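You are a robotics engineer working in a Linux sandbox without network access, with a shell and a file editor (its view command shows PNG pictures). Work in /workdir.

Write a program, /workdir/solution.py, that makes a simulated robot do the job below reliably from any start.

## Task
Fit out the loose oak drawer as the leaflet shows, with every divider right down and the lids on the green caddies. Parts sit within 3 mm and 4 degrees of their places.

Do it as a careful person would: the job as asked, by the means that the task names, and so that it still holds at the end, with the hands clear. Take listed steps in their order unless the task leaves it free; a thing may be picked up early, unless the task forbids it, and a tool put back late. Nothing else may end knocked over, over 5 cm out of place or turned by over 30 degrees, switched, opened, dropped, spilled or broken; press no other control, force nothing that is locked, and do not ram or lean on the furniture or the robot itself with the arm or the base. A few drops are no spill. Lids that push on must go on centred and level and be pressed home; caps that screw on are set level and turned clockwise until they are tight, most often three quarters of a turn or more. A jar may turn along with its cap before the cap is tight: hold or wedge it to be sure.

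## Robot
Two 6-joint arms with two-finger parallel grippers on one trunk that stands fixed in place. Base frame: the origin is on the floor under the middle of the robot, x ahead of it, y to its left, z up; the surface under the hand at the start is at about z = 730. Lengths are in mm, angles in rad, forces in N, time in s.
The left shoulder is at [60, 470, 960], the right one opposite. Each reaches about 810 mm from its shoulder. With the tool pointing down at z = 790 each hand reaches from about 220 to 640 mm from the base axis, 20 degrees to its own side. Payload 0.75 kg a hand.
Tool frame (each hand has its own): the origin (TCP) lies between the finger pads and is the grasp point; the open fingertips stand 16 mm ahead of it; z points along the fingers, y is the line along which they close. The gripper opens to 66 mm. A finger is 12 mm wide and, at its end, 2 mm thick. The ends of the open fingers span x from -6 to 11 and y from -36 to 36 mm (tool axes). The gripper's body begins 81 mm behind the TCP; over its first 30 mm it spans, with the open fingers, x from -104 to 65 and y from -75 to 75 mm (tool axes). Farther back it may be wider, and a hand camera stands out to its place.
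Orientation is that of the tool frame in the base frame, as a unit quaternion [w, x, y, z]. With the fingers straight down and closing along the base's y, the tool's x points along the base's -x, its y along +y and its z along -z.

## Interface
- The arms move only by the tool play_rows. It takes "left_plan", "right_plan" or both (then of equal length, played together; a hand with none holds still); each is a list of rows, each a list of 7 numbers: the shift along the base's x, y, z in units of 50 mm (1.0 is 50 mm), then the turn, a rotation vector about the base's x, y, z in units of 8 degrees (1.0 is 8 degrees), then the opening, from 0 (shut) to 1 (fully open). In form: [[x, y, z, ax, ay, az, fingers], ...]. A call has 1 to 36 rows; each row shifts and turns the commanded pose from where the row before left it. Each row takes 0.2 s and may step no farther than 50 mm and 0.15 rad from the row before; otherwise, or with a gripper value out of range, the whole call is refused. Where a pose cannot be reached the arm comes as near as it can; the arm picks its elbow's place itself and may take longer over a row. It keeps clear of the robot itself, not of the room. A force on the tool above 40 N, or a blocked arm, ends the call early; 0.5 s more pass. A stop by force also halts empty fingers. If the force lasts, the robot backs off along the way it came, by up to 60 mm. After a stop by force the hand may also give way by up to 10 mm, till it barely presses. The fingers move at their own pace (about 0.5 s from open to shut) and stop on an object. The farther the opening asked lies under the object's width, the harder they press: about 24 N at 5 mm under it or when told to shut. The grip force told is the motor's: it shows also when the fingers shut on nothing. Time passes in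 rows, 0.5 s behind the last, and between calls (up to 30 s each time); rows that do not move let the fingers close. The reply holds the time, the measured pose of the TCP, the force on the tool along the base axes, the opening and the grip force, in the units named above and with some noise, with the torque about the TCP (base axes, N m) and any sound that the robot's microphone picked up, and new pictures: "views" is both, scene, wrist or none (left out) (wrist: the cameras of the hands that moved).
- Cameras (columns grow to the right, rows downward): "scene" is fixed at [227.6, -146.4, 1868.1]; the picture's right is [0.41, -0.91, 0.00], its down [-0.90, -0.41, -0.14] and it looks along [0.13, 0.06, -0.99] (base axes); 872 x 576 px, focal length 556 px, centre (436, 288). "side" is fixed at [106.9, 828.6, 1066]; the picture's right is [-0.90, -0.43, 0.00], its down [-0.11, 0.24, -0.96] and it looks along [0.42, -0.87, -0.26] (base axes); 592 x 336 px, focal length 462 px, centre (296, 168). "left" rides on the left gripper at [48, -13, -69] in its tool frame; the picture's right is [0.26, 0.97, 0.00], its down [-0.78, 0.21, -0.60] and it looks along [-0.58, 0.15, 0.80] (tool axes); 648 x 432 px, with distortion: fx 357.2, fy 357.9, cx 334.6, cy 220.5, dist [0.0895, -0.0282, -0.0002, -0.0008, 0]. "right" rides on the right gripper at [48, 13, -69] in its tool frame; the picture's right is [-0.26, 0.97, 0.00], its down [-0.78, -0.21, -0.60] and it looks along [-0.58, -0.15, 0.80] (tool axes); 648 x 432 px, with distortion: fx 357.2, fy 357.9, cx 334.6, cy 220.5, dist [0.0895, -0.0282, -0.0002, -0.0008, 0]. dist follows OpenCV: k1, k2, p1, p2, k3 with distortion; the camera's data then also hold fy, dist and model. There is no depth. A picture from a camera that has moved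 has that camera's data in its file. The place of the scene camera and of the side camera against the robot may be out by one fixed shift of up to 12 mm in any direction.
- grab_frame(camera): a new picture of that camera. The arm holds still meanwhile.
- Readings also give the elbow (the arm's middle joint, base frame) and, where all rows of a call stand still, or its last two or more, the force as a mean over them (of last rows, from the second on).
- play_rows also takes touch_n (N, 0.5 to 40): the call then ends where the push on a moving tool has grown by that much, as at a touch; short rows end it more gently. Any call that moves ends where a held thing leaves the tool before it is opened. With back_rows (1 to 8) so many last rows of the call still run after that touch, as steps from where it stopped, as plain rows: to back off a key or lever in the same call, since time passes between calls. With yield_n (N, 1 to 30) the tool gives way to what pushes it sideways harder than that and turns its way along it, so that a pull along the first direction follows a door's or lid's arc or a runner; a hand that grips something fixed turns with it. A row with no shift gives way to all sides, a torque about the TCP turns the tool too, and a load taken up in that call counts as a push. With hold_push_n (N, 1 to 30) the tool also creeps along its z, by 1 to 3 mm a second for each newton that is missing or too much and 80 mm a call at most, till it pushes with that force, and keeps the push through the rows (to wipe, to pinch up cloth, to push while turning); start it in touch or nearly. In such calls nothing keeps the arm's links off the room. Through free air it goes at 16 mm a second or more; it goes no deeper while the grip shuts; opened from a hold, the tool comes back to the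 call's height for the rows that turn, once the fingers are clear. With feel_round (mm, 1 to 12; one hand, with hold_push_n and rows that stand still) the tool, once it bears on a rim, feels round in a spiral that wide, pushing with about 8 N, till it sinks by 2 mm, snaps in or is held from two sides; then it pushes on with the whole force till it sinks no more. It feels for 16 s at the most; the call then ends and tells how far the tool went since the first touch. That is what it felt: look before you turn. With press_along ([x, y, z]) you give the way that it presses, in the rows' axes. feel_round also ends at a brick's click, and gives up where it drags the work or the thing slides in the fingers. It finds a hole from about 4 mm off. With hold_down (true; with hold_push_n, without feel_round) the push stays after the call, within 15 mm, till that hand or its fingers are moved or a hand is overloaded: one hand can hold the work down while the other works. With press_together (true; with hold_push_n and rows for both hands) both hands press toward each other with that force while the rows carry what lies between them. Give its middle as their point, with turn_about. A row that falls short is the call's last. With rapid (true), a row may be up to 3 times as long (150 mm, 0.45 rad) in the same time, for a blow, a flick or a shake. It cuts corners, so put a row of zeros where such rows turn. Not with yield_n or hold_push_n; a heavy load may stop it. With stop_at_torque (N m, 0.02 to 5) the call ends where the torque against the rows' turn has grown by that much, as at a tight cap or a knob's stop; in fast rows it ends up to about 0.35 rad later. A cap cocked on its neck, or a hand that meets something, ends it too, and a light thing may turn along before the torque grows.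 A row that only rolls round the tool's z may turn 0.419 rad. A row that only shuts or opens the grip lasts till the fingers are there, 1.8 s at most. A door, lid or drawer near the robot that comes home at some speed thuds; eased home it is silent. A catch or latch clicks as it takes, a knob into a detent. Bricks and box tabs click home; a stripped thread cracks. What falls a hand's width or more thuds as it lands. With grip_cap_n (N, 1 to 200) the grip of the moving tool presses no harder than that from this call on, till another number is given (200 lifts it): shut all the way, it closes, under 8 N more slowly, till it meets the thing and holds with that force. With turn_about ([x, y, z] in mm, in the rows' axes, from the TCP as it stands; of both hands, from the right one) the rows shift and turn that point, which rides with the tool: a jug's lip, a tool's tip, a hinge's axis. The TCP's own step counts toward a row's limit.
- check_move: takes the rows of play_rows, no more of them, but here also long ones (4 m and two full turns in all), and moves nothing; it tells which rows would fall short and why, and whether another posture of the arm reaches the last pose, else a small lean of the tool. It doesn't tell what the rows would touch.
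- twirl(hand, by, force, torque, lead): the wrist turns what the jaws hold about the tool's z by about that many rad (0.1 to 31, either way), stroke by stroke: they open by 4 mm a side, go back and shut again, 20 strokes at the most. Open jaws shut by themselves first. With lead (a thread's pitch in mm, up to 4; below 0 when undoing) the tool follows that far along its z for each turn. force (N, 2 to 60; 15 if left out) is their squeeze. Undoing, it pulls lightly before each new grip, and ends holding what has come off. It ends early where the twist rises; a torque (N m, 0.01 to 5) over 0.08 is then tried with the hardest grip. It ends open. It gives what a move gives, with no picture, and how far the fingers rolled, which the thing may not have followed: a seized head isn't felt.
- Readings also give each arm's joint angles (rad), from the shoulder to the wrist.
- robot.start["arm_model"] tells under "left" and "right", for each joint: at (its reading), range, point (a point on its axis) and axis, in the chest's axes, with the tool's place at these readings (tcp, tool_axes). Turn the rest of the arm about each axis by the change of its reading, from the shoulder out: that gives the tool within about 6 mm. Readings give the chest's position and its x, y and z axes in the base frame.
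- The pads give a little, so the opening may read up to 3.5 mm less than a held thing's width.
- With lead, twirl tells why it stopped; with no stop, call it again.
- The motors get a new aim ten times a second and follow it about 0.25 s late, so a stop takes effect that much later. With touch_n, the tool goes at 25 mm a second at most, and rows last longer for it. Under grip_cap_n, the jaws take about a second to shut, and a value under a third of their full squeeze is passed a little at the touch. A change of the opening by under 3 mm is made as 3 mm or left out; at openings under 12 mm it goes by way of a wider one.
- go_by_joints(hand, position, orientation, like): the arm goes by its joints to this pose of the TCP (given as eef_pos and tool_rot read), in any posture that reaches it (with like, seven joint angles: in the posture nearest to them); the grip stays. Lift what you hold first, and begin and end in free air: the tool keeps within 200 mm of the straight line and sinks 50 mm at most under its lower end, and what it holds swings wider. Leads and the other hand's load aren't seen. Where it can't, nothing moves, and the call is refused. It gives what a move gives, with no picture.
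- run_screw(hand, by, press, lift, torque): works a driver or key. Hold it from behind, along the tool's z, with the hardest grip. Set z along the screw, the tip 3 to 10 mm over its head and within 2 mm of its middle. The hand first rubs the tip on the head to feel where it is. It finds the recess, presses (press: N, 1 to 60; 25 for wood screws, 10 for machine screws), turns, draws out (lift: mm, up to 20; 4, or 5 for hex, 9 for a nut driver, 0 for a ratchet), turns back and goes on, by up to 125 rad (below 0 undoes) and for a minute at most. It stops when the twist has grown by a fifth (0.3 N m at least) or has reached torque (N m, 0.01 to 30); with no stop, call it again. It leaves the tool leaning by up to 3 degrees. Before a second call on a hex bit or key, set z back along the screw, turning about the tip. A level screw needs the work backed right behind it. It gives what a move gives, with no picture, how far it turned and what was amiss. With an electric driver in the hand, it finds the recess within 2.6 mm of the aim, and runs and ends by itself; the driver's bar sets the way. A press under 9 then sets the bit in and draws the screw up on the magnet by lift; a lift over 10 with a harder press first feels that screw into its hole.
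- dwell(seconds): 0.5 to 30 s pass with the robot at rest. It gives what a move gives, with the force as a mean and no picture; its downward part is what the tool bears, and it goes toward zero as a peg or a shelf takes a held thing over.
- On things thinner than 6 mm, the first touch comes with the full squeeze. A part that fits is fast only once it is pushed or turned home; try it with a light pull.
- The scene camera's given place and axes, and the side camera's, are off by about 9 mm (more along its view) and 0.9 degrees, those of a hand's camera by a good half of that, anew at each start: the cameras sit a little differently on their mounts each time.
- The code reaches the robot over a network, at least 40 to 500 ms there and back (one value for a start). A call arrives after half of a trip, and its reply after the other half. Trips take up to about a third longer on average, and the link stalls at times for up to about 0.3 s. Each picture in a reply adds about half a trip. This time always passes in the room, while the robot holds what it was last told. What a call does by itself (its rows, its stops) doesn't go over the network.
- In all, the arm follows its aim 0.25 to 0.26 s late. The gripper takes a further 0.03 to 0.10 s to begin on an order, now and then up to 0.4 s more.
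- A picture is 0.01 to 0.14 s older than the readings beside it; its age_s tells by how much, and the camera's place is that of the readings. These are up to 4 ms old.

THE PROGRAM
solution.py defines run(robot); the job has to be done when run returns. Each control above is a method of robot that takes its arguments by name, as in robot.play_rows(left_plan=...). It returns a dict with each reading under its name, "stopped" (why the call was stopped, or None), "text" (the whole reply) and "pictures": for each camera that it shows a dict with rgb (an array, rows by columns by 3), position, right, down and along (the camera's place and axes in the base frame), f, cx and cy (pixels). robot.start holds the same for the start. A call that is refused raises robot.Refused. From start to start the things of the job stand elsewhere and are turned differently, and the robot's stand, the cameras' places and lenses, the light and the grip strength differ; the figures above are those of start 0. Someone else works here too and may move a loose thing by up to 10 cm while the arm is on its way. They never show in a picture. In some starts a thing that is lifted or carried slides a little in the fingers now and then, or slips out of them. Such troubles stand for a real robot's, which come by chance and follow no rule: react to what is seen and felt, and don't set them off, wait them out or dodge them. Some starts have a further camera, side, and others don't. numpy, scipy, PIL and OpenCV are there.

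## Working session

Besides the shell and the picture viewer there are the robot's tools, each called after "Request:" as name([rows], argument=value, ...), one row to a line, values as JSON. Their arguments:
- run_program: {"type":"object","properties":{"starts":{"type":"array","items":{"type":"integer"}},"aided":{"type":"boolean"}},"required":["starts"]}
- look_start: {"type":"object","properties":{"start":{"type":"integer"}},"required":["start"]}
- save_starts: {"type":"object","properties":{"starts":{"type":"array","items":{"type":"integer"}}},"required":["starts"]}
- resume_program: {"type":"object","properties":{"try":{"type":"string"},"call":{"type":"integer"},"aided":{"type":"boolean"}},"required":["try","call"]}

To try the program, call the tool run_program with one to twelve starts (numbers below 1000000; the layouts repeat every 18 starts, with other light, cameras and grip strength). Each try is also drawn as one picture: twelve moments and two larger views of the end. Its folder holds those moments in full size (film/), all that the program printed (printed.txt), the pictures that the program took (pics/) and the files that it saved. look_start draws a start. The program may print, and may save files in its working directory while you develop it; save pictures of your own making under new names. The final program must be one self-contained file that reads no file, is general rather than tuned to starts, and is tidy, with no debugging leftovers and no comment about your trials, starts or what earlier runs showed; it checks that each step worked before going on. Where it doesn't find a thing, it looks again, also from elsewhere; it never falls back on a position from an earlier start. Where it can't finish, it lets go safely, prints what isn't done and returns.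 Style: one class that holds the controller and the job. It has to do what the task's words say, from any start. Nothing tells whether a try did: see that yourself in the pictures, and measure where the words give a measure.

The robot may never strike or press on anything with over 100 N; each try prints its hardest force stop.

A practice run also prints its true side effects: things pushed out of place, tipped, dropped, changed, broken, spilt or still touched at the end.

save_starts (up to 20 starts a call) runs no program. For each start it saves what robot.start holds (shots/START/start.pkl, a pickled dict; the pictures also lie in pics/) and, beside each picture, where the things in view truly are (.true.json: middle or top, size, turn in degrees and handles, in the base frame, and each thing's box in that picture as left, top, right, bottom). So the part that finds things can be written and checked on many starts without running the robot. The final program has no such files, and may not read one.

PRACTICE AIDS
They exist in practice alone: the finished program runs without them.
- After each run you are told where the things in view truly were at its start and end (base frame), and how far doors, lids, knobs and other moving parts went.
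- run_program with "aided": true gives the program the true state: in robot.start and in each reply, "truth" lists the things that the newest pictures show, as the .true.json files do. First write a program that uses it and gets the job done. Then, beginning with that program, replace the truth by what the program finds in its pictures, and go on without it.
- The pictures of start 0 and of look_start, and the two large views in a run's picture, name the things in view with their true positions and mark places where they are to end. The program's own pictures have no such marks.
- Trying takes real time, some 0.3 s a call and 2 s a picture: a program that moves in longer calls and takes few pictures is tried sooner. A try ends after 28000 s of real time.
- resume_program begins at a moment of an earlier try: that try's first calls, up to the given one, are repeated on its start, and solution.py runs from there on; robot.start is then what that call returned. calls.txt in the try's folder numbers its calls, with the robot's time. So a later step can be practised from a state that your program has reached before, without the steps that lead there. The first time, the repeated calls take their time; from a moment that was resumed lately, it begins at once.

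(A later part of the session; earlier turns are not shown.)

```bash
cd /workdir; cat src/10_geometry.py src/20_shapes.py src/25_arm.py
```

```text
import heapq
import itertools
from collections import Counter
from functools import partial
from types import SimpleNamespace as Record

import cv2
import numpy as np
from scipy.linalg import block_diag
from scipy.spatial.transform import Rotation

# ---------------------------------------------------------------- poses (4 x 4 matrices, mm)

X, Y, Z = np.eye(3)


def pose(position=(0, 0, 0), axes=np.eye(3)):
    matrix = np.eye(4)
    matrix[:3, :3], matrix[:3, 3] = axes, position
    return matrix


def turn(axis, degrees):
    """The pose that turns about an axis through the origin."""
    return pose(axes=cv2.Rodrigues(np.asarray(axis, float) * np.radians(degrees))[0])


def inverse(matrix):
    return pose(-matrix[:3, 3] @ matrix[:3, :3], matrix[:3, :3].T)


def place(matrix, points):
    """Points of a frame in the frame's parent; the matrix may be a stack."""
    return points @ np.swapaxes(matrix[..., :3, :3], -1, -2) + (
        matrix[:3, 3] if matrix.ndim == 2 else matrix[..., None, :3, 3])


def moved(matrix, step):
    """The pose after a shift and a turn about its own origin, both in base axes."""
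    return pose(matrix[:3, 3] + step[:3], cv2.Rodrigues(np.array(step[3:], float))[0] @ matrix[:3, :3])


def all_moved(matrix, steps):
    poses = np.tile(matrix, (len(steps), 1, 1))
    poses[:, :3, 3] += steps[:, :3]
    poses[:, :3, :3] = Rotation.from_rotvec(steps[:, 3:]).as_matrix() @ matrix[:3, :3]
    return poses


def offset(matrix, origin):
    """The step that `moved` needs to get from origin to matrix."""
    spin = Rotation.from_matrix(matrix[:3, :3] @ origin[:3, :3].T).as_rotvec()
    return np.r_[matrix[:3, 3] - origin[:3, 3], spin]


def unit(vectors):
    return vectors / np.maximum(np.linalg.norm(vectors, axis=-1, keepdims=True), 1e-9)


def spread(mm, degrees):
    """The covariance of a pose with these standard deviations of its shifts and turns."""
    return np.diag(np.r_[np.broadcast_to(mm, 3), np.radians(np.broadcast_to(degrees, 3))] ** 2)


def resting(mm, degrees):
    """The covariance of a pose that can only slide and turn on a level surface."""
    return spread((mm, mm, 0.05), (0.02, 0.02, degrees))


def heading(matrix):
    return np.degrees(np.arctan2(matrix[1, 0], matrix[0, 0]))


def carried(covariance, frame, point):
    """A covariance given in a frame's own axes, as it shows at a point in base axes."""
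    transfer = np.kron(np.eye(2), frame[:3, :3])
    transfer[:3, 3:] = np.cross(frame[:3, :3].T, point - frame[:3, 3]).T
    return transfer @ covariance @ transfer.T


def block(xs, ys, zs):
    return np.array(list(itertools.product(xs, ys, zs)), float)

# ---------------------------------------------------------------- the things, as unions of boxes

OAK, PLY, WALNUT, PAINT, FELT, BRASS, UNKNOWN = range(7)
TOP_COLOUR = np.array([[216, 185, 144], [219, 198, 159], [122, 98, 85], [184, 214, 213],
                       [85, 101, 90], [208, 179, 104], [115, 110, 100]], float)
SIDE_COLOUR = np.array([[112, 87, 58], [85, 69, 42], [44, 31, 22], [66, 78, 72],
                        [110, 90, 62], [150, 112, 50], [115, 110, 100]], float)

BOARD_TOP = 739.0        # height of the kit board, the plane that all measuring refers to
BOARD_THICK = 9.0
FLOOR, RIM = 10.0, 55.0  # the drawer's floor and the top of its walls, over its underside
LANES = (-65.0, 0.0, 65.0)
SHORT_ROW, LONG_ROW, CELL_ROW = 30.0, -74.0, -106.5
GROOVE = 4.6             # half the width of grooves and notches
NOTCHES = {"lane divider": [(-SHORT_ROW, 8), (-LONG_ROW, 8)], "one-slot divider": [(-LONG_ROW, 8)],
           "long divider": [(x, -8) for x in LANES], "short divider": [(27.5, -8)]}    # the x and z of their middles


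def carve(boxes, cut):
    """What is left of boxes (rows of low and high corner) outside the cut."""
    left = []
    for box in boxes:
        if (np.minimum(box[1], cut[1]) <= np.maximum(box[0], cut[0])).any():
            left.append(box)
            continue
        box = box.copy()
        for axis in (2, 0, 1):
            for side, sticks_out in enumerate((box[0, axis] < cut[0, axis], box[1, axis] > cut[1, axis])):
                if sticks_out:
                    piece = box.copy()
                    piece[1 - side, axis] = box[side, axis] = cut[side, axis]
                    left.append(piece)
    return left


def creases(boxes):
    """The straight edges of a union of boxes, as pairs of end points."""
    ticks = [np.unique(boxes[:, :, axis]) for axis in range(3)]
    full = np.zeros([len(t) + 1 for t in ticks], int)
    for box in boxes:
        full[tuple(slice(*np.searchsorted(ticks[a], box[:, a]) + 1) for a in range(3))] = 1
    edges = []
    for a, b, c in ((0, 1, 2), (1, 2, 0), (2, 0, 1)):
        cells = full.transpose(a, b, c)
        code = cells[:, :-1, :-1] + 2 * cells[:, 1:, :-1] + 4 * cells[:, :-1, 1:] + 8 * cells[:, 1:, 1:]
        code[np.isin(code, (3, 5, 10, 12, 15))] = 0
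        for j, k in zip(*np.nonzero(code.any(0))):
            changes = np.flatnonzero(np.diff(code[:, j, k]))
            for first, last in zip(changes, changes[1:]):
                if code[first + 1, j, k]:
                    edge = np.empty((2, 3))
                    edge[:, a], edge[:, b], edge[:, c] = ticks[a][[first, last]], ticks[b][j], ticks[c][k]
                    edges.append(edge)
    return np.array(edges)


def corners(limits):
    return np.array(limits, float).reshape(3, 2).T


def skin(boxes, pitch):
    """Points on the surfaces of boxes."""
    points = []
    for box in boxes:
        grid = block(*[np.linspace(low, high, int(np.ceil((high - low) / pitch)) + 1) for low, high in box.T])
        points.append(grid[((grid == box[0]) | (grid == box[1])).any(1)])
    return np.concatenate(points)


def make_shape(kind, solids, cuts=(), rounded=(), turns=1):
    """Solids are (material, x0, x1, y0, y1, z0, z1); the rounded ones show no straight edges.
    The shape looks the same in so many `turns` about its upright axis."""
    boxes, materials = [], []
    for material, *limits in solids:
        pieces = [corners(limits)]
        for cut in cuts:
            pieces = carve(pieces, corners(cut))
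        boxes += pieces
        materials += [material] * len(pieces)
    edges = creases(np.array(boxes))
    boxes = np.array(boxes + [corners(limits) for _, *limits in rounded])
    materials = np.array(materials + [solid[0] for solid in rounded])
    return Record(kind=kind, boxes=boxes, materials=materials, edges=edges,
                  bounds=np.array([boxes[:, 0].min(0), boxes[:, 1].max(0)]),
                  solids=np.array([corners(limits) for _, *limits in (*solids, *rounded)]),
                  skin=skin([corners(solids[0][1:])], 3) if kind.endswith("divider") else None,
                  outline=skin([corners(limits) for _, *limits in (*solids, *rounded)], 18),
                  symmetries=[turn(Z, 360 * k / turns) for k in range(turns)])


def divider_shape(kind, material, length, turns=1):
    return make_shape(kind, [(material, -length / 2, length / 2, -4, 4, -16, 16)],
                      [(x - GROOVE, x + GROOVE, -4, 4, z - 8, z + 8) for x, z in NOTCHES[kind]], turns=turns)


def caddy_shape(kind, material):
    return make_shape(kind, [(material, -27, 27, -27, 27, -29, 29)], [(-22, 22, -22, 22, -29, 29)],
                      [(UNKNOWN, -22, 22, -22, 22, -29, -24)], turns=4)


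SHAPES = {shape.kind: shape for shape in (
    make_shape("drawer",
               [(PLY, -126, 126, -135, 135, 0, FLOOR), (OAK, -138, 138, -147, -135, 0, RIM),
                (OAK, -138, 138, 135, 147, 0, RIM), (OAK, -138, -126, -135, 135, 0, RIM),
                (OAK, 126, 138, -135, 135, 0, RIM), (PAINT, -147, 147, 147, 165, 0, 100)],
               [(x - GROOVE, x + GROOVE, -140, 140, FLOOR, RIM) for x in LANES]
               + [(-131, 131, y - GROOVE, y + GROOVE, FLOOR, RIM) for y in (SHORT_ROW, LONG_ROW)],
               [(BRASS, -14, 14, 165, 194, 44, 72)]),
    make_shape("board",
               [(FELT, -189, 189, -459, 459, -BOARD_THICK, 0), (PLY, -126, -104, 235, 440, 0, 14),
                (PLY, 89, 111, 235, 440, 0, 14), (PLY, 90, 130, -305, -205, 0, 14)],
               [(-130, 130, y - 5, y + 5, 4, 14) for y in (-285, -225, 255, 310, 365, 420)]),
    divider_shape("lane divider", OAK, 278),
    divider_shape("one-slot divider", OAK, 278),
    divider_shape("long divider", WALNUT, 260, turns=2),
    divider_shape("short divider", WALNUT, 75),
    caddy_shape("green caddy", PAINT),
    caddy_shape("walnut caddy", WALNUT),
    make_shape("lid", [(OAK, -27, 27, -27, 27, 0, 5), (OAK, -21, 21, -21, 21, -8, 0)], (),
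               [(BRASS, -7.5, 7.5, -7.5, 7.5, 5, 23)], turns=4))}
TABLE = make_shape("table", [(PLY, -212, 340, -594, 594, -40, -BOARD_THICK)])
BACKDROP = make_shape("leaflet and tool block",
                      [(UNKNOWN, 215, 260, -160, 410, -9, 100), (UNKNOWN, 245, 360, -160, 410, 100, 270),
                       (UNKNOWN, 219, 289, -360, -170, -9, 55), (UNKNOWN, 232, 276, -255, -200, 55, 220),
                       (UNKNOWN, 236, 272, -335, -295, 55, 200)])

# The places of the leaflet, step by step: the kind of part and its pose in the drawer.
ALONG_LANE = turn(Z, -90)
STEPS = [[("one-slot divider", pose([0, 0, FLOOR + 16]) @ ALONG_LANE)]
         + [("lane divider", pose([x, 0, FLOOR + 16]) @ ALONG_LANE) for x in (LANES[2], LANES[0])],
         [("long divider", pose([0, LONG_ROW, FLOOR + 16]))],
         [("short divider", pose([x, SHORT_ROW, FLOOR + 16]) @ turn(Z, 180 * (x > 0))) for x in (92.5, -92.5)],
         [("green caddy", pose([x, CELL_ROW, FLOOR + 29])) for x in (97.5, -97.5)]
         + [("walnut caddy", pose([x, CELL_ROW, FLOOR + 29])) for x in (32.5, -32.5)],
         [("lid", pose([x, CELL_ROW, FLOOR + 58])) for x in (97.5, -97.5)]]
KIT = Counter(kind for step in STEPS for kind, _ in step)
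OAK_DIVIDERS = ("one-slot divider", "lane divider")


def make_thing(shape, where):
    return Record(shape=shape, kind=shape.kind, pose=where, seat=None, sure=False)


def on_board(matrix):
    """The pose, set level on the board."""
    return pose([*matrix[:2, 3], BOARD_TOP]) @ turn(Z, heading(matrix))


def corner_shifts(shape, where, origin):
    """How far the corners of a shape lie, in one pose, from where they lie in another."""
    points = block(*shape.solids[0].T)
    return place(where, points) - place(origin, points)


def sits_in(part, kind, seat):
    """Whether the part is of this kind and right down in this seat."""
    return part.kind == kind and part.seat is not None and any(
        (np.abs(corner_shifts(part.shape, part.seat, seat @ twist)) < [5, 5, 2.5]).all() for twist in part.shape.symmetries)


def cast(things, eye, directions):
    """For rays from one point: the distance to the first surface, its material and how far it faces up."""
    count = len(directions)
    reach, material, up = np.full(count, np.inf), np.full(count, UNKNOWN), np.ones(count)
    for thing in things:
        start = place(inverse(thing.pose), eye)
        slopes = 1 / (directions @ thing.pose[:3, :3] + 1e-12)
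        planes = (thing.shape.bounds - start)[:, None] * slopes
        near = np.flatnonzero((planes.min(0).max(1) < np.minimum(planes.max(0).min(1), reach))
                              & (planes.max(0).min(1) > 0))
        planes = (thing.shape.boxes - start).transpose(1, 0, 2)[:, None] * slopes[near, None]
        entries = np.minimum(*planes)
        enter, leave = entries.max(2), np.maximum(*planes).min(2)
        enter[(enter >= leave) | (enter < 0)] = np.inf
        box = enter.argmin(1)
        hit = np.flatnonzero(enter.min(1) < reach[near])
        rays, box = near[hit], box[hit]
        face = entries[hit, box].argmax(1)
        reach[rays], material[rays] = enter[hit, box], thing.shape.materials[box]
        up[rays] = -np.sign(slopes[rays, face]) * thing.pose[2, face]
    return reach, material, up


def shade(material, up):
    """The usual colour of a surface."""
    lit = np.clip((up - 0.2) / 0.6, 0, 1)[..., None]
    return lit * TOP_COLOUR[material] + (1 - lit) * SIDE_COLOUR[material]



# ---------------------------------------------------------------- the arm

SIDE = {"left": -1, "right": 1}
OTHER = {"left": "right", "right": "left"}
DOWN = turn(Y, 180)      # fingers straight down, closing along the base's y
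FULL_OPENING, TIP = 66.0, 16.0
UPPER_ARM, FOREARM, HAND = np.array([60.0, 0, 300]), 300.0, 199.7
LONGEST = 588.0          # the greatest distance from shoulder to wrist that is used; the arm is straight at 606
STIFFNESS = np.array([145, 300, 300, 50, 90, 6]) * 1e3   # of the joints, N mm a rad
JOINT_RANGE = np.array([[-2.9, -1.7, 0.1, -2.85, 0.25, -2.85], [2.9, 1.16, 2.9, 2.85, 2.1, 2.85]])


def shoulder(hand):
    return np.array([60.0, -470.0 * SIDE[hand], 960.0])


def links(hand, joints):
    """The frames of the six joints, then that of the tool."""
    angles = np.degrees(joints) * [SIDE[hand], 1, 1, SIDE[hand], 1, SIDE[hand]]
    frames = [pose(shoulder(hand))]
    for shift, axis, angle in zip((0 * Z, 0 * Z, UPPER_ARM, FOREARM * Z, 0 * Z, 0 * Z), (Z, Y, Y, Z, Y, Z), angles):
        frames.append(frames[-1] @ pose(shift) @ turn(axis, angle))
    return frames[1:] + [frames[-1] @ pose(HAND * Z)]


def joints_for(hand, tool):
    """Joint angles for a tool pose, with the elbow up."""
    upper, lean = np.linalg.norm(UPPER_ARM), np.arctan2(UPPER_ARM[0], UPPER_ARM[2])
    span = tool[:3, 3] - HAND * tool[:3, 2] - shoulder(hand)
    bend = np.arccos(np.clip((span @ span - upper ** 2 - FOREARM ** 2) / (2 * upper * FOREARM), -1, 1))
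    swing = np.arctan2(span[1], span[0])
    lift = np.arctan2(np.hypot(*span[:2]), span[2]) - np.arctan2(FOREARM * np.sin(bend), upper + FOREARM * np.cos(bend))
    rest = (turn(Z, np.degrees(swing)) @ turn(Y, np.degrees(lift + bend)))[:3, :3].T @ tool[:3, :3]
    roll, pitch, twist = np.arctan2(rest[1, 2], rest[0, 2]), np.arccos(rest[2, 2]), np.arctan2(rest[2, 1], -rest[2, 0])
    return np.array([swing * SIDE[hand], lift - lean, bend + lean, roll * SIDE[hand], pitch, twist * SIDE[hand]])


def make_arm(hand, reading, mount):
    """All that is known of one arm.

    `errors` are what the readings get wrong: six joint angles, the shoulder's place and the camera's mount.
    A joint trails its `aim` by `sag`, and by `play` more in the direction that it last moved."""
    joints = joints_for(hand, reading)
    error_sizes = np.r_[0.025, 0.025, 0.03, 0.05, 0.05, 0.04, 20, 20, 8, 7, 7, 7, np.radians([1, 1, 1])]
    return Record(hand=hand, mount=mount, joints=joints, goal=joints, aim=joints, opening=FULL_OPENING,
                  errors=np.zeros(15), error_doubt=np.diag(error_sizes ** 2), looks=0,
                  sag=np.zeros(6), play=np.array([3.5, 22, 7, 4, 4, 4.5]) / 1e3,
                  lag_doubt=np.array([np.diag([0.015, size]) ** 2 for size in (0.002, 0.008, 0.004, 0.003, 0.003, 0.002)]),
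                  held=None, grasp=None, grip=None, lens=None)


def tool_at(arm, joints, errors=None):
    """Where the tool truly is at these readings."""
    errors = arm.errors if errors is None else errors
    return pose(errors[6:9]) @ links(arm.hand, joints + errors[:6])[-1]


def camera_at(arm, tool, errors=None):
    return tool @ moved(arm.mount, (arm.errors if errors is None else errors)[9:])


def sensitivity(arm):
    """How the hand's camera moves with each of the arm's errors."""
    cameras = [camera_at(arm, tool_at(arm, arm.joints, errors), errors)
               for errors in arm.errors + 1e-5 * np.eye(16, 15)]
    return np.array([offset(camera, cameras[-1]) for camera in cameras[:-1]]).T / 1e-5


def give(arm, force):
    """How far the joints have to be led on for the tool to push with this force, and no other."""
    spots = np.array([tool_at(arm, joints)[:3, 3] for joints in arm.joints + 1e-5 * np.eye(7, 6)])
    return (spots[:-1] - spots[-1]) @ force / 1e-5 / STIFFNESS


def readings_for(arm, tool):
    """The joint readings that put the tool there, or as near to there as the arm can safely stretch."""
    *level, up = span(arm, tool)
    excess = np.hypot(*level) - np.sqrt(max((LONGEST + 4) ** 2 - up ** 2, 0))
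    shift = arm.errors[6:9] + unit(np.r_[level, 0]) * max(excess, 0)
    return joints_for(arm.hand, pose(-shift) @ tool) - arm.errors[:6]


def span(arm, tool):
    """From the shoulder to the wrist."""
    return tool[:3, 3] - HAND * tool[:3, 2] - shoulder(arm.hand) - arm.errors[6:9]


def strain(arm, tool):
    """How awkward a tool pose is for the arm; infinite where it is out of reach."""
    length = np.linalg.norm(span(arm, tool))
    if not 230 < length < LONGEST or tool[2, 2] > 0.15:
        return np.inf
    joints = readings_for(arm, tool)
    margin = np.minimum(joints - JOINT_RANGE[0], JOINT_RANGE[1] - joints)[3:].min()
    if (np.clip(joints, *JOINT_RANGE) != joints).any():
        return np.inf
    return (max(length - 530, 0) / 45) ** 2 + (max(0.3 - margin, 0) / 0.25) ** 2


def raised(tool, height):
    """The tool pose, lifted if it is under a height."""
    return pose(Z * max(height - tool[2, 3], 0)) @ tool


# ---------------------------------------------------------------- the room that a hand needs

# Cross-sections of a finger, from the tip back: z, then from and to in x, and in y outward from its pad.
FINGER = np.array([[TIP, -3, 7, 0, 2], [-20, -19, 21, 3, 17], [-44, -25, 27, 5, 25], [-70, -19, 19, 7, 25]])
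PALM = np.array([corners(limits) for limits in ((-32, 34, -76, 76, -106, -70), (30, 68, -26, 26, -88, -64),
                                                (-106, -25, -24, 24, -134, -88), (-36, 36, -36, 36, -225, -100))])
PALM_POINTS = skin(PALM, 16)
FOREARM_BOX = corners((-45, 45, -45, 45, -45, FOREARM + 45))
TRUNK = np.array([corners(limits) for limits in ((-300, 216, -700, 700, 0, 838), (-60, 190, 345, 595, 0, 1010),
                                                 (-60, 190, -595, -345, 0, 1010))])


def finger_sections(depths):
    return np.array([np.interp(-np.asarray(depths, float), -FINGER[:, 0], column) for column in FINGER.T]).T


FINGER_POINTS = np.concatenate([block(np.linspace(x0, x1, 3 + int((x1 - x0) / 14)), (y0, y1), [z]) for z, x0, x1, y0, y1
                                in finger_sections([16, 12, 8, 3, -2, -8, -14, -20, -28, -36, -44, -53, -62])])


def hand_points(opening):
    """Points on the hand's surface, in tool axes."""
    finger = FINGER_POINTS + Y * opening / 2
    return np.r_[finger, finger * [1, -1, 1], PALM_POINTS]


def hand_obstacle(tool, opening):
    """The hand as a thing for the other one to keep clear of."""
    sections = finger_sections([16, 10, 4, -4, -12, -20, -32, -44, -70])
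    boxes = [corners((min(a[1], b[1]), max(a[2], b[2]), -b[4] - opening / 2, b[4] + opening / 2, b[0], a[0]))
             for a, b in zip(sections, sections[1:])]
    return obstacle(np.r_[boxes, PALM], tool)


def obstacle(boxes, where):
    return Record(pose=where, shape=Record(solids=boxes, boxes=boxes, materials=np.full(len(boxes), UNKNOWN),
                                           bounds=np.array([boxes[:, 0].min(0), boxes[:, 1].max(0)])))



def forearm_frame(arm, tool):
    return pose(arm.errors[6:9]) @ links(arm.hand, readings_for(arm, tool) + arm.errors[:6])[2]


def arm_hulls(arm, tool, opening):
    """Point sets in the base frame whose convex hulls cover the arm."""
    finger = np.concatenate([block((x0, x1), (y0, 1.3 * y1), [z]) for z, x0, x1, y0, y1 in FINGER]) + Y * opening / 2
    hulls = [place(tool, hull) for hull in (finger, finger * [1, -1, 1], *(block(*box.T) for box in PALM))]
    forearm = place(forearm_frame(arm, tool), block(*FOREARM_BOX.T))
    return hulls + [forearm, np.r_[forearm[::2], shoulder(arm.hand) + block(*[(-55, 55)] * 3)]]


def clearance(points, things, enough=30.0):
    """The least distance from the points to the things, up to `enough`."""
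    for thing in things:
        local = place(inverse(thing.pose), points)
        local = local[((local > thing.shape.bounds[0] - enough) & (local < thing.shape.bounds[1] + enough)).all(1)]
        if len(local):
            gaps = np.maximum(thing.shape.solids[:, None, 0] - local, local - thing.shape.solids[:, None, 1])
            enough = min(enough, np.sqrt((np.maximum(gaps, 0) ** 2).sum(2).min()))
            if enough == 0:
                break
    return enough
```

```bash
cd /workdir; cat src/30_vision.py
```

```text
# ---------------------------------------------------------------- pictures

FINEST = 2.2             # pixels a mm; no edge is sharper than that
WIDE = (7, 6, 4, 3, 2, 1.5, 1.5)    # pixels; how far off edges are sought, round by round


def make_view(picture):
    """A picture with its camera; `free` marks the pixels that the robot itself does not cover."""
    left, _, right = np.linalg.svd(np.array([picture["right"], picture["down"], picture["along"]]).T)
    rgb = np.asarray(picture["rgb"])
    return Record(pose=pose(picture["position"], left @ right), rgb=rgb,
                  image=cv2.GaussianBlur(rgb.astype(np.float32), (0, 0), 0.6),
                  focal=np.array([picture["f"], picture.get("fy", picture["f"])]),
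                  centre=np.array([picture["cx"], picture["cy"]]) - 0.5,
                  dist=np.array(picture.get("dist", np.zeros(5)), float),
                  free=np.ones(rgb.shape[:2], bool), gain=np.ones(3), gradients={})


def project(view, points, camera=None):
    """Pixels of points; what lies behind the camera or far beside it lands outside the picture."""
    camera = view.pose if camera is None else camera
    local = (points - camera[..., None, :3, 3]) @ camera[..., :3, :3]
    flat = np.clip(local[..., :2] / np.maximum(local[..., 2:], 1e-3), -30, 30)
    square = np.minimum((flat * flat).sum(-1, keepdims=True), 2.0)
    return flat * (1 + view.dist[0] * square + view.dist[1] * square ** 2) * view.focal + view.centre


def sight_lines(view, pixels):
    """Unit directions of pixels, in base axes."""
    bent = flat = (pixels - view.centre) / view.focal
    for _ in range(4):
        square = (flat * flat).sum(-1, keepdims=True)
        flat = bent / (1 + view.dist[0] * square + view.dist[1] * square ** 2)
    return unit(np.concatenate([flat, np.ones_like(flat[..., :1])], -1)) @ view.pose[:3, :3].T


def lookup(table, pixels, outside=0):
    """Entries of a table of the picture's size at the nearest pixels."""
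    column, row = np.moveaxis(np.rint(pixels).astype(int), -1, 0)
    inside = (column >= 0) & (column < table.shape[1]) & (row >= 0) & (row < table.shape[0])
    values = table[row * inside, column * inside]
    values[~inside] = outside
    return values


def edge_samples(view, thing, world, spacing):
    """Points on the thing's edges that the view shows: places, directions, and the colour step to expect.

    Close to the camera, where edges look round, `zoom` pixels count as one. Edges that fall together in the
    picture each have a `share` of it."""
    eye, edges = view.pose[:3, 3], place(thing.pose, thing.shape.edges)
    spans = edges[:, 1] - edges[:, 0]
    length = np.linalg.norm(np.cross(spans, unit(edges.mean(1) - eye)), axis=1)
    pixels = length * np.minimum(view.focal[0] / np.linalg.norm(edges.mean(1) - eye, axis=1), FINEST)
    counts = np.minimum(np.where(pixels > 3, np.ceil(pixels / spacing), 0), 80).astype(int)
    which = np.repeat(np.arange(len(edges)), counts)
    part = (np.arange(len(which)) - np.repeat(np.cumsum(counts) - counts, counts) + 0.5) / counts[which]
    points = edges[which, 0] + spans[which] * part[:, None]
    keep = np.flatnonzero(lookup(view.free, project(view, points)))
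    distance = np.linalg.norm(points[keep] - eye, axis=1)
    shown = cast(world, eye, unit(points[keep] - eye))[0] > distance - 0.2
    points, along, scale = points[keep[shown]], unit(spans[which[keep[shown]]]), view.focal[0] / distance[shown]
    zoom = np.maximum(scale / FINEST, 1)
    across = unit(np.cross(along, points - eye)) * (1.3 * zoom / scale)[:, None]
    _, material, up = cast(world, eye, unit(np.r_[points - across, points + across] - eye))
    colours = (shade(material, up) * view.gain).reshape(2, -1, 3)
    step = (colours[1] - colours[0]) * (material.reshape(2, -1) != UNKNOWN).all(0)[:, None]
    samples = Record(points=place(inverse(thing.pose), points), along=along @ thing.pose[:3, :3],
                     across=across @ thing.pose[:3, :3], step=step, zoom=zoom, which=which[keep[shown]])
    pixels, normal = edge_normals(view, thing, samples)
    aside, ahead = (np.abs(axis @ pixels.T - (axis * pixels).sum(1, keepdims=True)) / zoom[:, None]
                    for axis in (normal, normal[:, ::-1] * [-1, 1]))
    twins = (aside < 2) & (ahead < spacing / 2) & (np.abs(normal @ normal.T) > 0.95)
    samples.share = 1 / (1 + (twins & (samples.which != samples.which[:, None])).any(1))
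    return samples


def edge_levers(view, points, normal):
    """By how many pixels edge points move along their normals in the picture, for a mm along each base axis."""
    depth = (points - view.pose[:3, 3]) @ view.pose[:3, 2]
    lever = normal @ view.pose[:3, :2].T
    lever -= ((points - view.pose[:3, 3]) * lever).sum(1, keepdims=True) / depth[:, None] * view.pose[:3, 2]
    return lever * (view.focal[0] / depth)[:, None]


def edge_normals(view, thing, samples):
    """The pixels of edge samples, and the directions across the edges in the picture."""
    pixels, ahead, beside = (project(view, place(thing.pose, samples.points + shift))
                             for shift in (0, samples.along, samples.across))
    normal = unit(ahead - pixels)[:, ::-1] * [-1, 1]
    return pixels, normal * np.sign(((beside - pixels) * normal).sum(1))[:, None]


def information(view, thing, world):
    """How firmly the view would fix the thing's pose: the inverse of a covariance."""
    samples = edge_samples(view, thing, world, 9)
    points = place(thing.pose, samples.points)
    lever = edge_levers(view, points, edge_normals(view, thing, samples)[1]) / samples.zoom[:, None]
    rows = np.c_[lever, np.cross(points - thing.pose[:3, 3], lever)]
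    crowd = (np.abs(samples.along @ samples.along.T) > 0.9).sum(1)
    return (rows.T * np.clip(np.linalg.norm(samples.step, axis=1) / 60, 0.3, 1) / (1 + crowd / 8)) @ rows


def match_edges(view, thing, samples, reach):
    """Looks across each edge sample for the edge in the picture, up to `reach` pixels off."""
    points = place(thing.pose, samples.points)
    pixels, normal = edge_normals(view, thing, samples)
    stride = normal * samples.zoom[:, None]
    tangent = stride[:, ::-1] * [-1, 1]
    stops = np.arange(-np.ceil(reach) - 1, np.ceil(reach) + 1.1, 0.5)
    line = pixels[:, None] + stops[:, None] * stride[:, None]
    profile = sum(cv2.remap(view.image, (line + shift * tangent[:, None]).astype(np.float32), None,
                            cv2.INTER_CUBIC, borderMode=cv2.BORDER_REPLICATE) for shift in (-1.5, 0, 1.5)) / 3
    slope = profile[:, 2:] - profile[:, :-2]
    contrast = np.linalg.norm(samples.step, axis=1)
    signed = contrast > 25
    response = np.where(signed[:, None], (slope * unit(samples.step)[:, None]).sum(2),
                        0.6 * np.linalg.norm(slope, axis=2))
    middle, stops = response[:, 1:-1], stops[2:-2]
    peak = (middle >= response[:, :-2]) & (middle > response[:, 2:]) & (middle > 2.5)
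    peak &= lookup(view.free, line[:, 2:-2])
    score = peak * np.sqrt(np.abs(middle)) * np.exp(-(stops / (reach + 0.5)) ** 2)
    best, rows = score.argmax(1), np.arange(len(points))
    before, top, after = (response[rows, best + k] for k in range(3))
    error = stops[best] + 0.25 * (before - after) / np.minimum(before - 2 * top + after, -1e-6)
    weight = (score.max(1) > 0) * np.minimum(top / 14, 1) * np.where(signed, 1, 0.6 if reach < 3.5 else 0.2)
    return Record(points=points, error=np.where(weight > 0, error, 9), weight=weight, contrast=contrast,
                  lever=edge_levers(view, points, normal) / samples.zoom[:, None])


def gradients(view, blur):
    """The picture's colour gradients at about this blur, scaled so that an edge gives its step."""
    blur = 2 ** (np.clip(np.round(2 * np.log2(blur)), -1, 7) / 2)
    if blur not in view.gradients:
        smooth = cv2.GaussianBlur(view.image, (0, 0), blur) * np.float32(0.313 * np.hypot(blur, 1))
        view.gradients[blur] = np.stack([cv2.Sobel(smooth, -1, 1, 0), cv2.Sobel(smooth, -1, 0, 1)], 2)
    return view.gradients[blur]


def edge_support(view, thing, samples, poses, tolerance):
    """How many of the thing's edge samples the picture bears out, within some mm, for each of these nearby poses."""
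    normal = edge_normals(view, thing, samples)[1]
    tangent = normal[:, ::-1] * [-1, 1]
    scale = view.focal[0] / np.median(np.linalg.norm(place(thing.pose, samples.points) - view.pose[:3, 3], axis=1))
    spots = project(view, place(poses, samples.points))
    slope = lookup(gradients(view, tolerance * scale), spots)
    across, along = (slope[:, :, 0] * axis[:, :1] + slope[:, :, 1] * axis[:, 1:]
                     for axis in (normal.astype(np.float32), tangent.astype(np.float32)))
    signed = np.linalg.norm(samples.step, axis=1) > 25
    strength = np.where(signed, np.einsum("knc,nc->kn", across, unit(samples.step).astype(np.float32)),
                        0.5 * np.linalg.norm(across, axis=2))
    strength = np.maximum(strength - np.linalg.norm(along, axis=2), 0)
    weight = samples.share * np.where(signed, 1, 0.5)
    return np.where(lookup(view.free, spots), strength / (strength + 18) - 0.25, 0) @ weight


def search(views, thing, world, doubt):
    """Moves a thing to the pose, within its doubt or far beyond, that the edges in the pictures bear out best."""
    random, root, origin = np.random.default_rng(0), 3 * np.linalg.cholesky(doubt), thing.pose
    stages, found = [(1.3, 2.5, 2000), (0.5, 1.7, 900), (0.25, 1.1, 500), (0.1, 0.7, 300)], []
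    for first in (0, 2):
        kept, thing.pose = np.zeros((1, 6)), origin
        for width, tolerance, count in stages[first:]:
            noise = random.normal(size=(count, 6)) * random.choice([0.5, 1, 1.5], (count, 1))
            draws = np.r_[kept, np.resize(kept, (count, 6)) + width * noise]
            poses, score = all_moved(origin, draws @ root.T), -1.5 * np.log1p((draws ** 2).sum(1))
            for view in views:
                samples = edge_samples(view, thing, world, 9)
                if len(samples.points):
                    score += edge_support(view, thing, samples, poses, tolerance)
            order = np.argsort(-score)
            kept, thing.pose = draws[order[:int(40 * width) + 3]], poses[order[0]]
        found.append((score.max(), thing.pose))
    thing.pose = max(found, key=lambda result: result[0])[1]


def fit(views, things, world, doubts, reaches, sought=(), spacing=6):
    """Moves cameras and things until the things' edges lie on the edges in the pictures.

    `doubts` pairs each camera or thing that may move with the covariance of its present pose; those that are
    `sought` may also have been knocked much farther. Each of them gets the covariance of the result; each
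    view and thing gets the number of edge samples that were `seen` and the share that `agree`."""
    slot = {id(item): slice(6 * k, 6 * k + 6) for k, (item, _) in enumerate(doubts)}
    origins = [item.pose for item, _ in doubts]
    firmness = block_diag(np.zeros((0, 0)), *[np.linalg.inv(doubt) for _, doubt in doubts])
    for item, doubt in doubts:
        if any(item is thing for thing in sought):
            search(views, item, world, doubt)
    for round_, reach in enumerate(reaches):
        if round_ % 2 == 0:
            pairs = [(view, thing, edge_samples(view, thing, world, spacing)) for view in views for thing in things]
            pairs = [pair for pair in pairs if len(pair[2].points)]
        rows, errors, weights = [np.zeros((0, len(firmness)))], [[]], [[]]
        for item in views + things:
            item.seen, item.agree = 0.0, 0.0
        for view, thing, samples in pairs:
            match = match_edges(view, thing, samples, reach)
            levers = np.zeros((len(match.error), len(firmness)))
            for item, sign in ((thing, 1), (view, -1)):
                if id(item) in slot:
                    arm = match.points - item.pose[:3, 3]
                    levers[:, slot[id(item)]] = sign * np.c_[match.lever, np.cross(arm, match.lever)]
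            rows.append(levers)
            errors.append(match.error)
            weights.append(match.weight * samples.share)
            clear = match.contrast > 35
            for item in (view, thing):
                item.seen += clear.sum()
                item.agree += (clear * (np.abs(match.error) < 1.2) * np.minimum(2 * match.weight, 1)).sum()
        rows, errors, weights = np.concatenate(rows), np.concatenate(errors), np.concatenate(weights)
        drift = np.concatenate([offset(item.pose, origin) for (item, _), origin in zip(doubts, origins)] + [[]])
        step = np.zeros(len(firmness))
        for width in (0.6, 0.4, 0.3, 0.25):
            prior = firmness.copy()
            for own in (slot[id(thing)] for thing in sought):
                prior[own, own] *= min(10 / (4 + (drift + step)[own] @ firmness[own, own] @ (drift + step)[own]), 1)
            trust = weights / (1 + ((errors - rows @ step) / max(width * reach, 1.1)) ** 2) ** 2 / max(2, reach - 4)
            normal = (rows.T * trust) @ rows + prior
            step = np.linalg.solve(normal, rows.T @ (trust * errors) - prior @ drift)
        for item, _ in doubts:
            item.pose = moved(item.pose, step[slot[id(item)]])
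    covariance = np.linalg.inv(normal)
    for item, _ in doubts:
        item.covariance = covariance[slot[id(item)], slot[id(item)]]
    for item in views + things:
        item.agree /= max(item.seen, 1)


def cover(view, hulls, margin):
    """Takes convex bodies out of the view's free pixels."""
    mask = np.zeros(view.free.shape, np.uint8)
    for hull in hulls:
        depth = (hull - view.pose[:3, 3]) @ view.pose[:3, 2] - 6
        front, back = depth > 0, depth <= 0
        share = (depth[front, None] / (depth[front, None] - depth[back]))[..., None]
        cuts = hull[front, None] * (1 - share) + hull[back] * share
        if front.any():
            pixels = project(view, np.r_[hull[front], cuts.reshape(-1, 3)])
            cv2.fillConvexPoly(mask, cv2.convexHull(pixels.astype(np.int32)), 1)
    view.free &= cv2.dilate(mask, np.ones((2 * margin + 1,) * 2, np.uint8)) == 0


def render(view, world, pixels):
    """The colours that the known things would give these pixels, where these are and their material."""
    directions = sight_lines(view, pixels)
    reach, material, up = cast(world, view.pose[:3, 3], directions)
    return shade(material, up), view.pose[:3, 3] + directions * np.minimum(reach, 5e3)[:, None], material


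def pixel_grid(view, pitch):
    pixels = np.stack(np.meshgrid(*[np.arange(pitch // 2, n, pitch) for n in view.free.shape[::-1]]), -1)
    return pixels.reshape(-1, 2).astype(float)


def tone(colours):
    """Two hues and a brightness, each scaled by how much it varies over one surface."""
    red, green, blue = np.moveaxis(np.log(colours + np.float32(12)), -1, 0)
    return np.stack([(red - green) / 0.08, (green - blue) / 0.09, (red + green) / 0.55], -1)


def balance(view, world):
    """Finds the camera's gain in each colour from the known surfaces in the view."""
    pixels = pixel_grid(view, 10)
    pixels = pixels[lookup(view.free, pixels)]
    colours, _, material = render(view, world, pixels)
    seen = lookup(view.image, pixels)
    usable = (material != UNKNOWN) & (seen.max(1) < 250)
    if usable.sum() > 30:
        ratio = np.log((seen[usable] + 4) / (colours[usable] + 4))
        view.gain = np.exp(np.median(ratio[:, 1]) + np.median(ratio - ratio[:, 1:2], axis=0))


def aim(view, world):
    """Moves a badly known camera until the known surfaces have the colours that the picture shows there."""
    random, root, origin = np.random.default_rng(0), np.linalg.cholesky(view.doubt), view.pose
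    picture, pixels = tone(cv2.GaussianBlur(view.image, (0, 0), 1.5)), pixel_grid(view, 15)
    kept = np.zeros((1, 6))
    for width, count in ((1.2, 3000), (0.6, 1200), (0.35, 900), (0.2, 700), (0.1, 500), (0.05, 300)):
        colours, points, material = render(view, world, pixels)
        draws = np.r_[kept, np.resize(kept, (count, 6)) + width * random.normal(size=(count, 6))]
        cameras, costs = all_moved(origin, draws @ root.T), []
        for some in np.array_split(cameras, 6):
            spots = project(view, points[material != UNKNOWN], some)
            shown = lookup(view.free, spots)[..., None]
            gap = lookup(picture, spots) - tone(colours[material != UNKNOWN]).astype(np.float32)
            gap -= (gap * shown).sum(1, keepdims=True) / np.maximum(shown.sum(1, keepdims=True), 1)
            cost = (np.minimum((gap * gap).sum(2, keepdims=True), 9) * shown).sum((1, 2))
            costs.append((cost + 400) / (shown.sum((1, 2)) + 60))
        order = np.argsort(np.concatenate(costs) + 0.004 * (draws ** 2).sum(1))
        kept, view.pose = draws[order[:int(25 * width) + 3]], cameras[order[0]]
```

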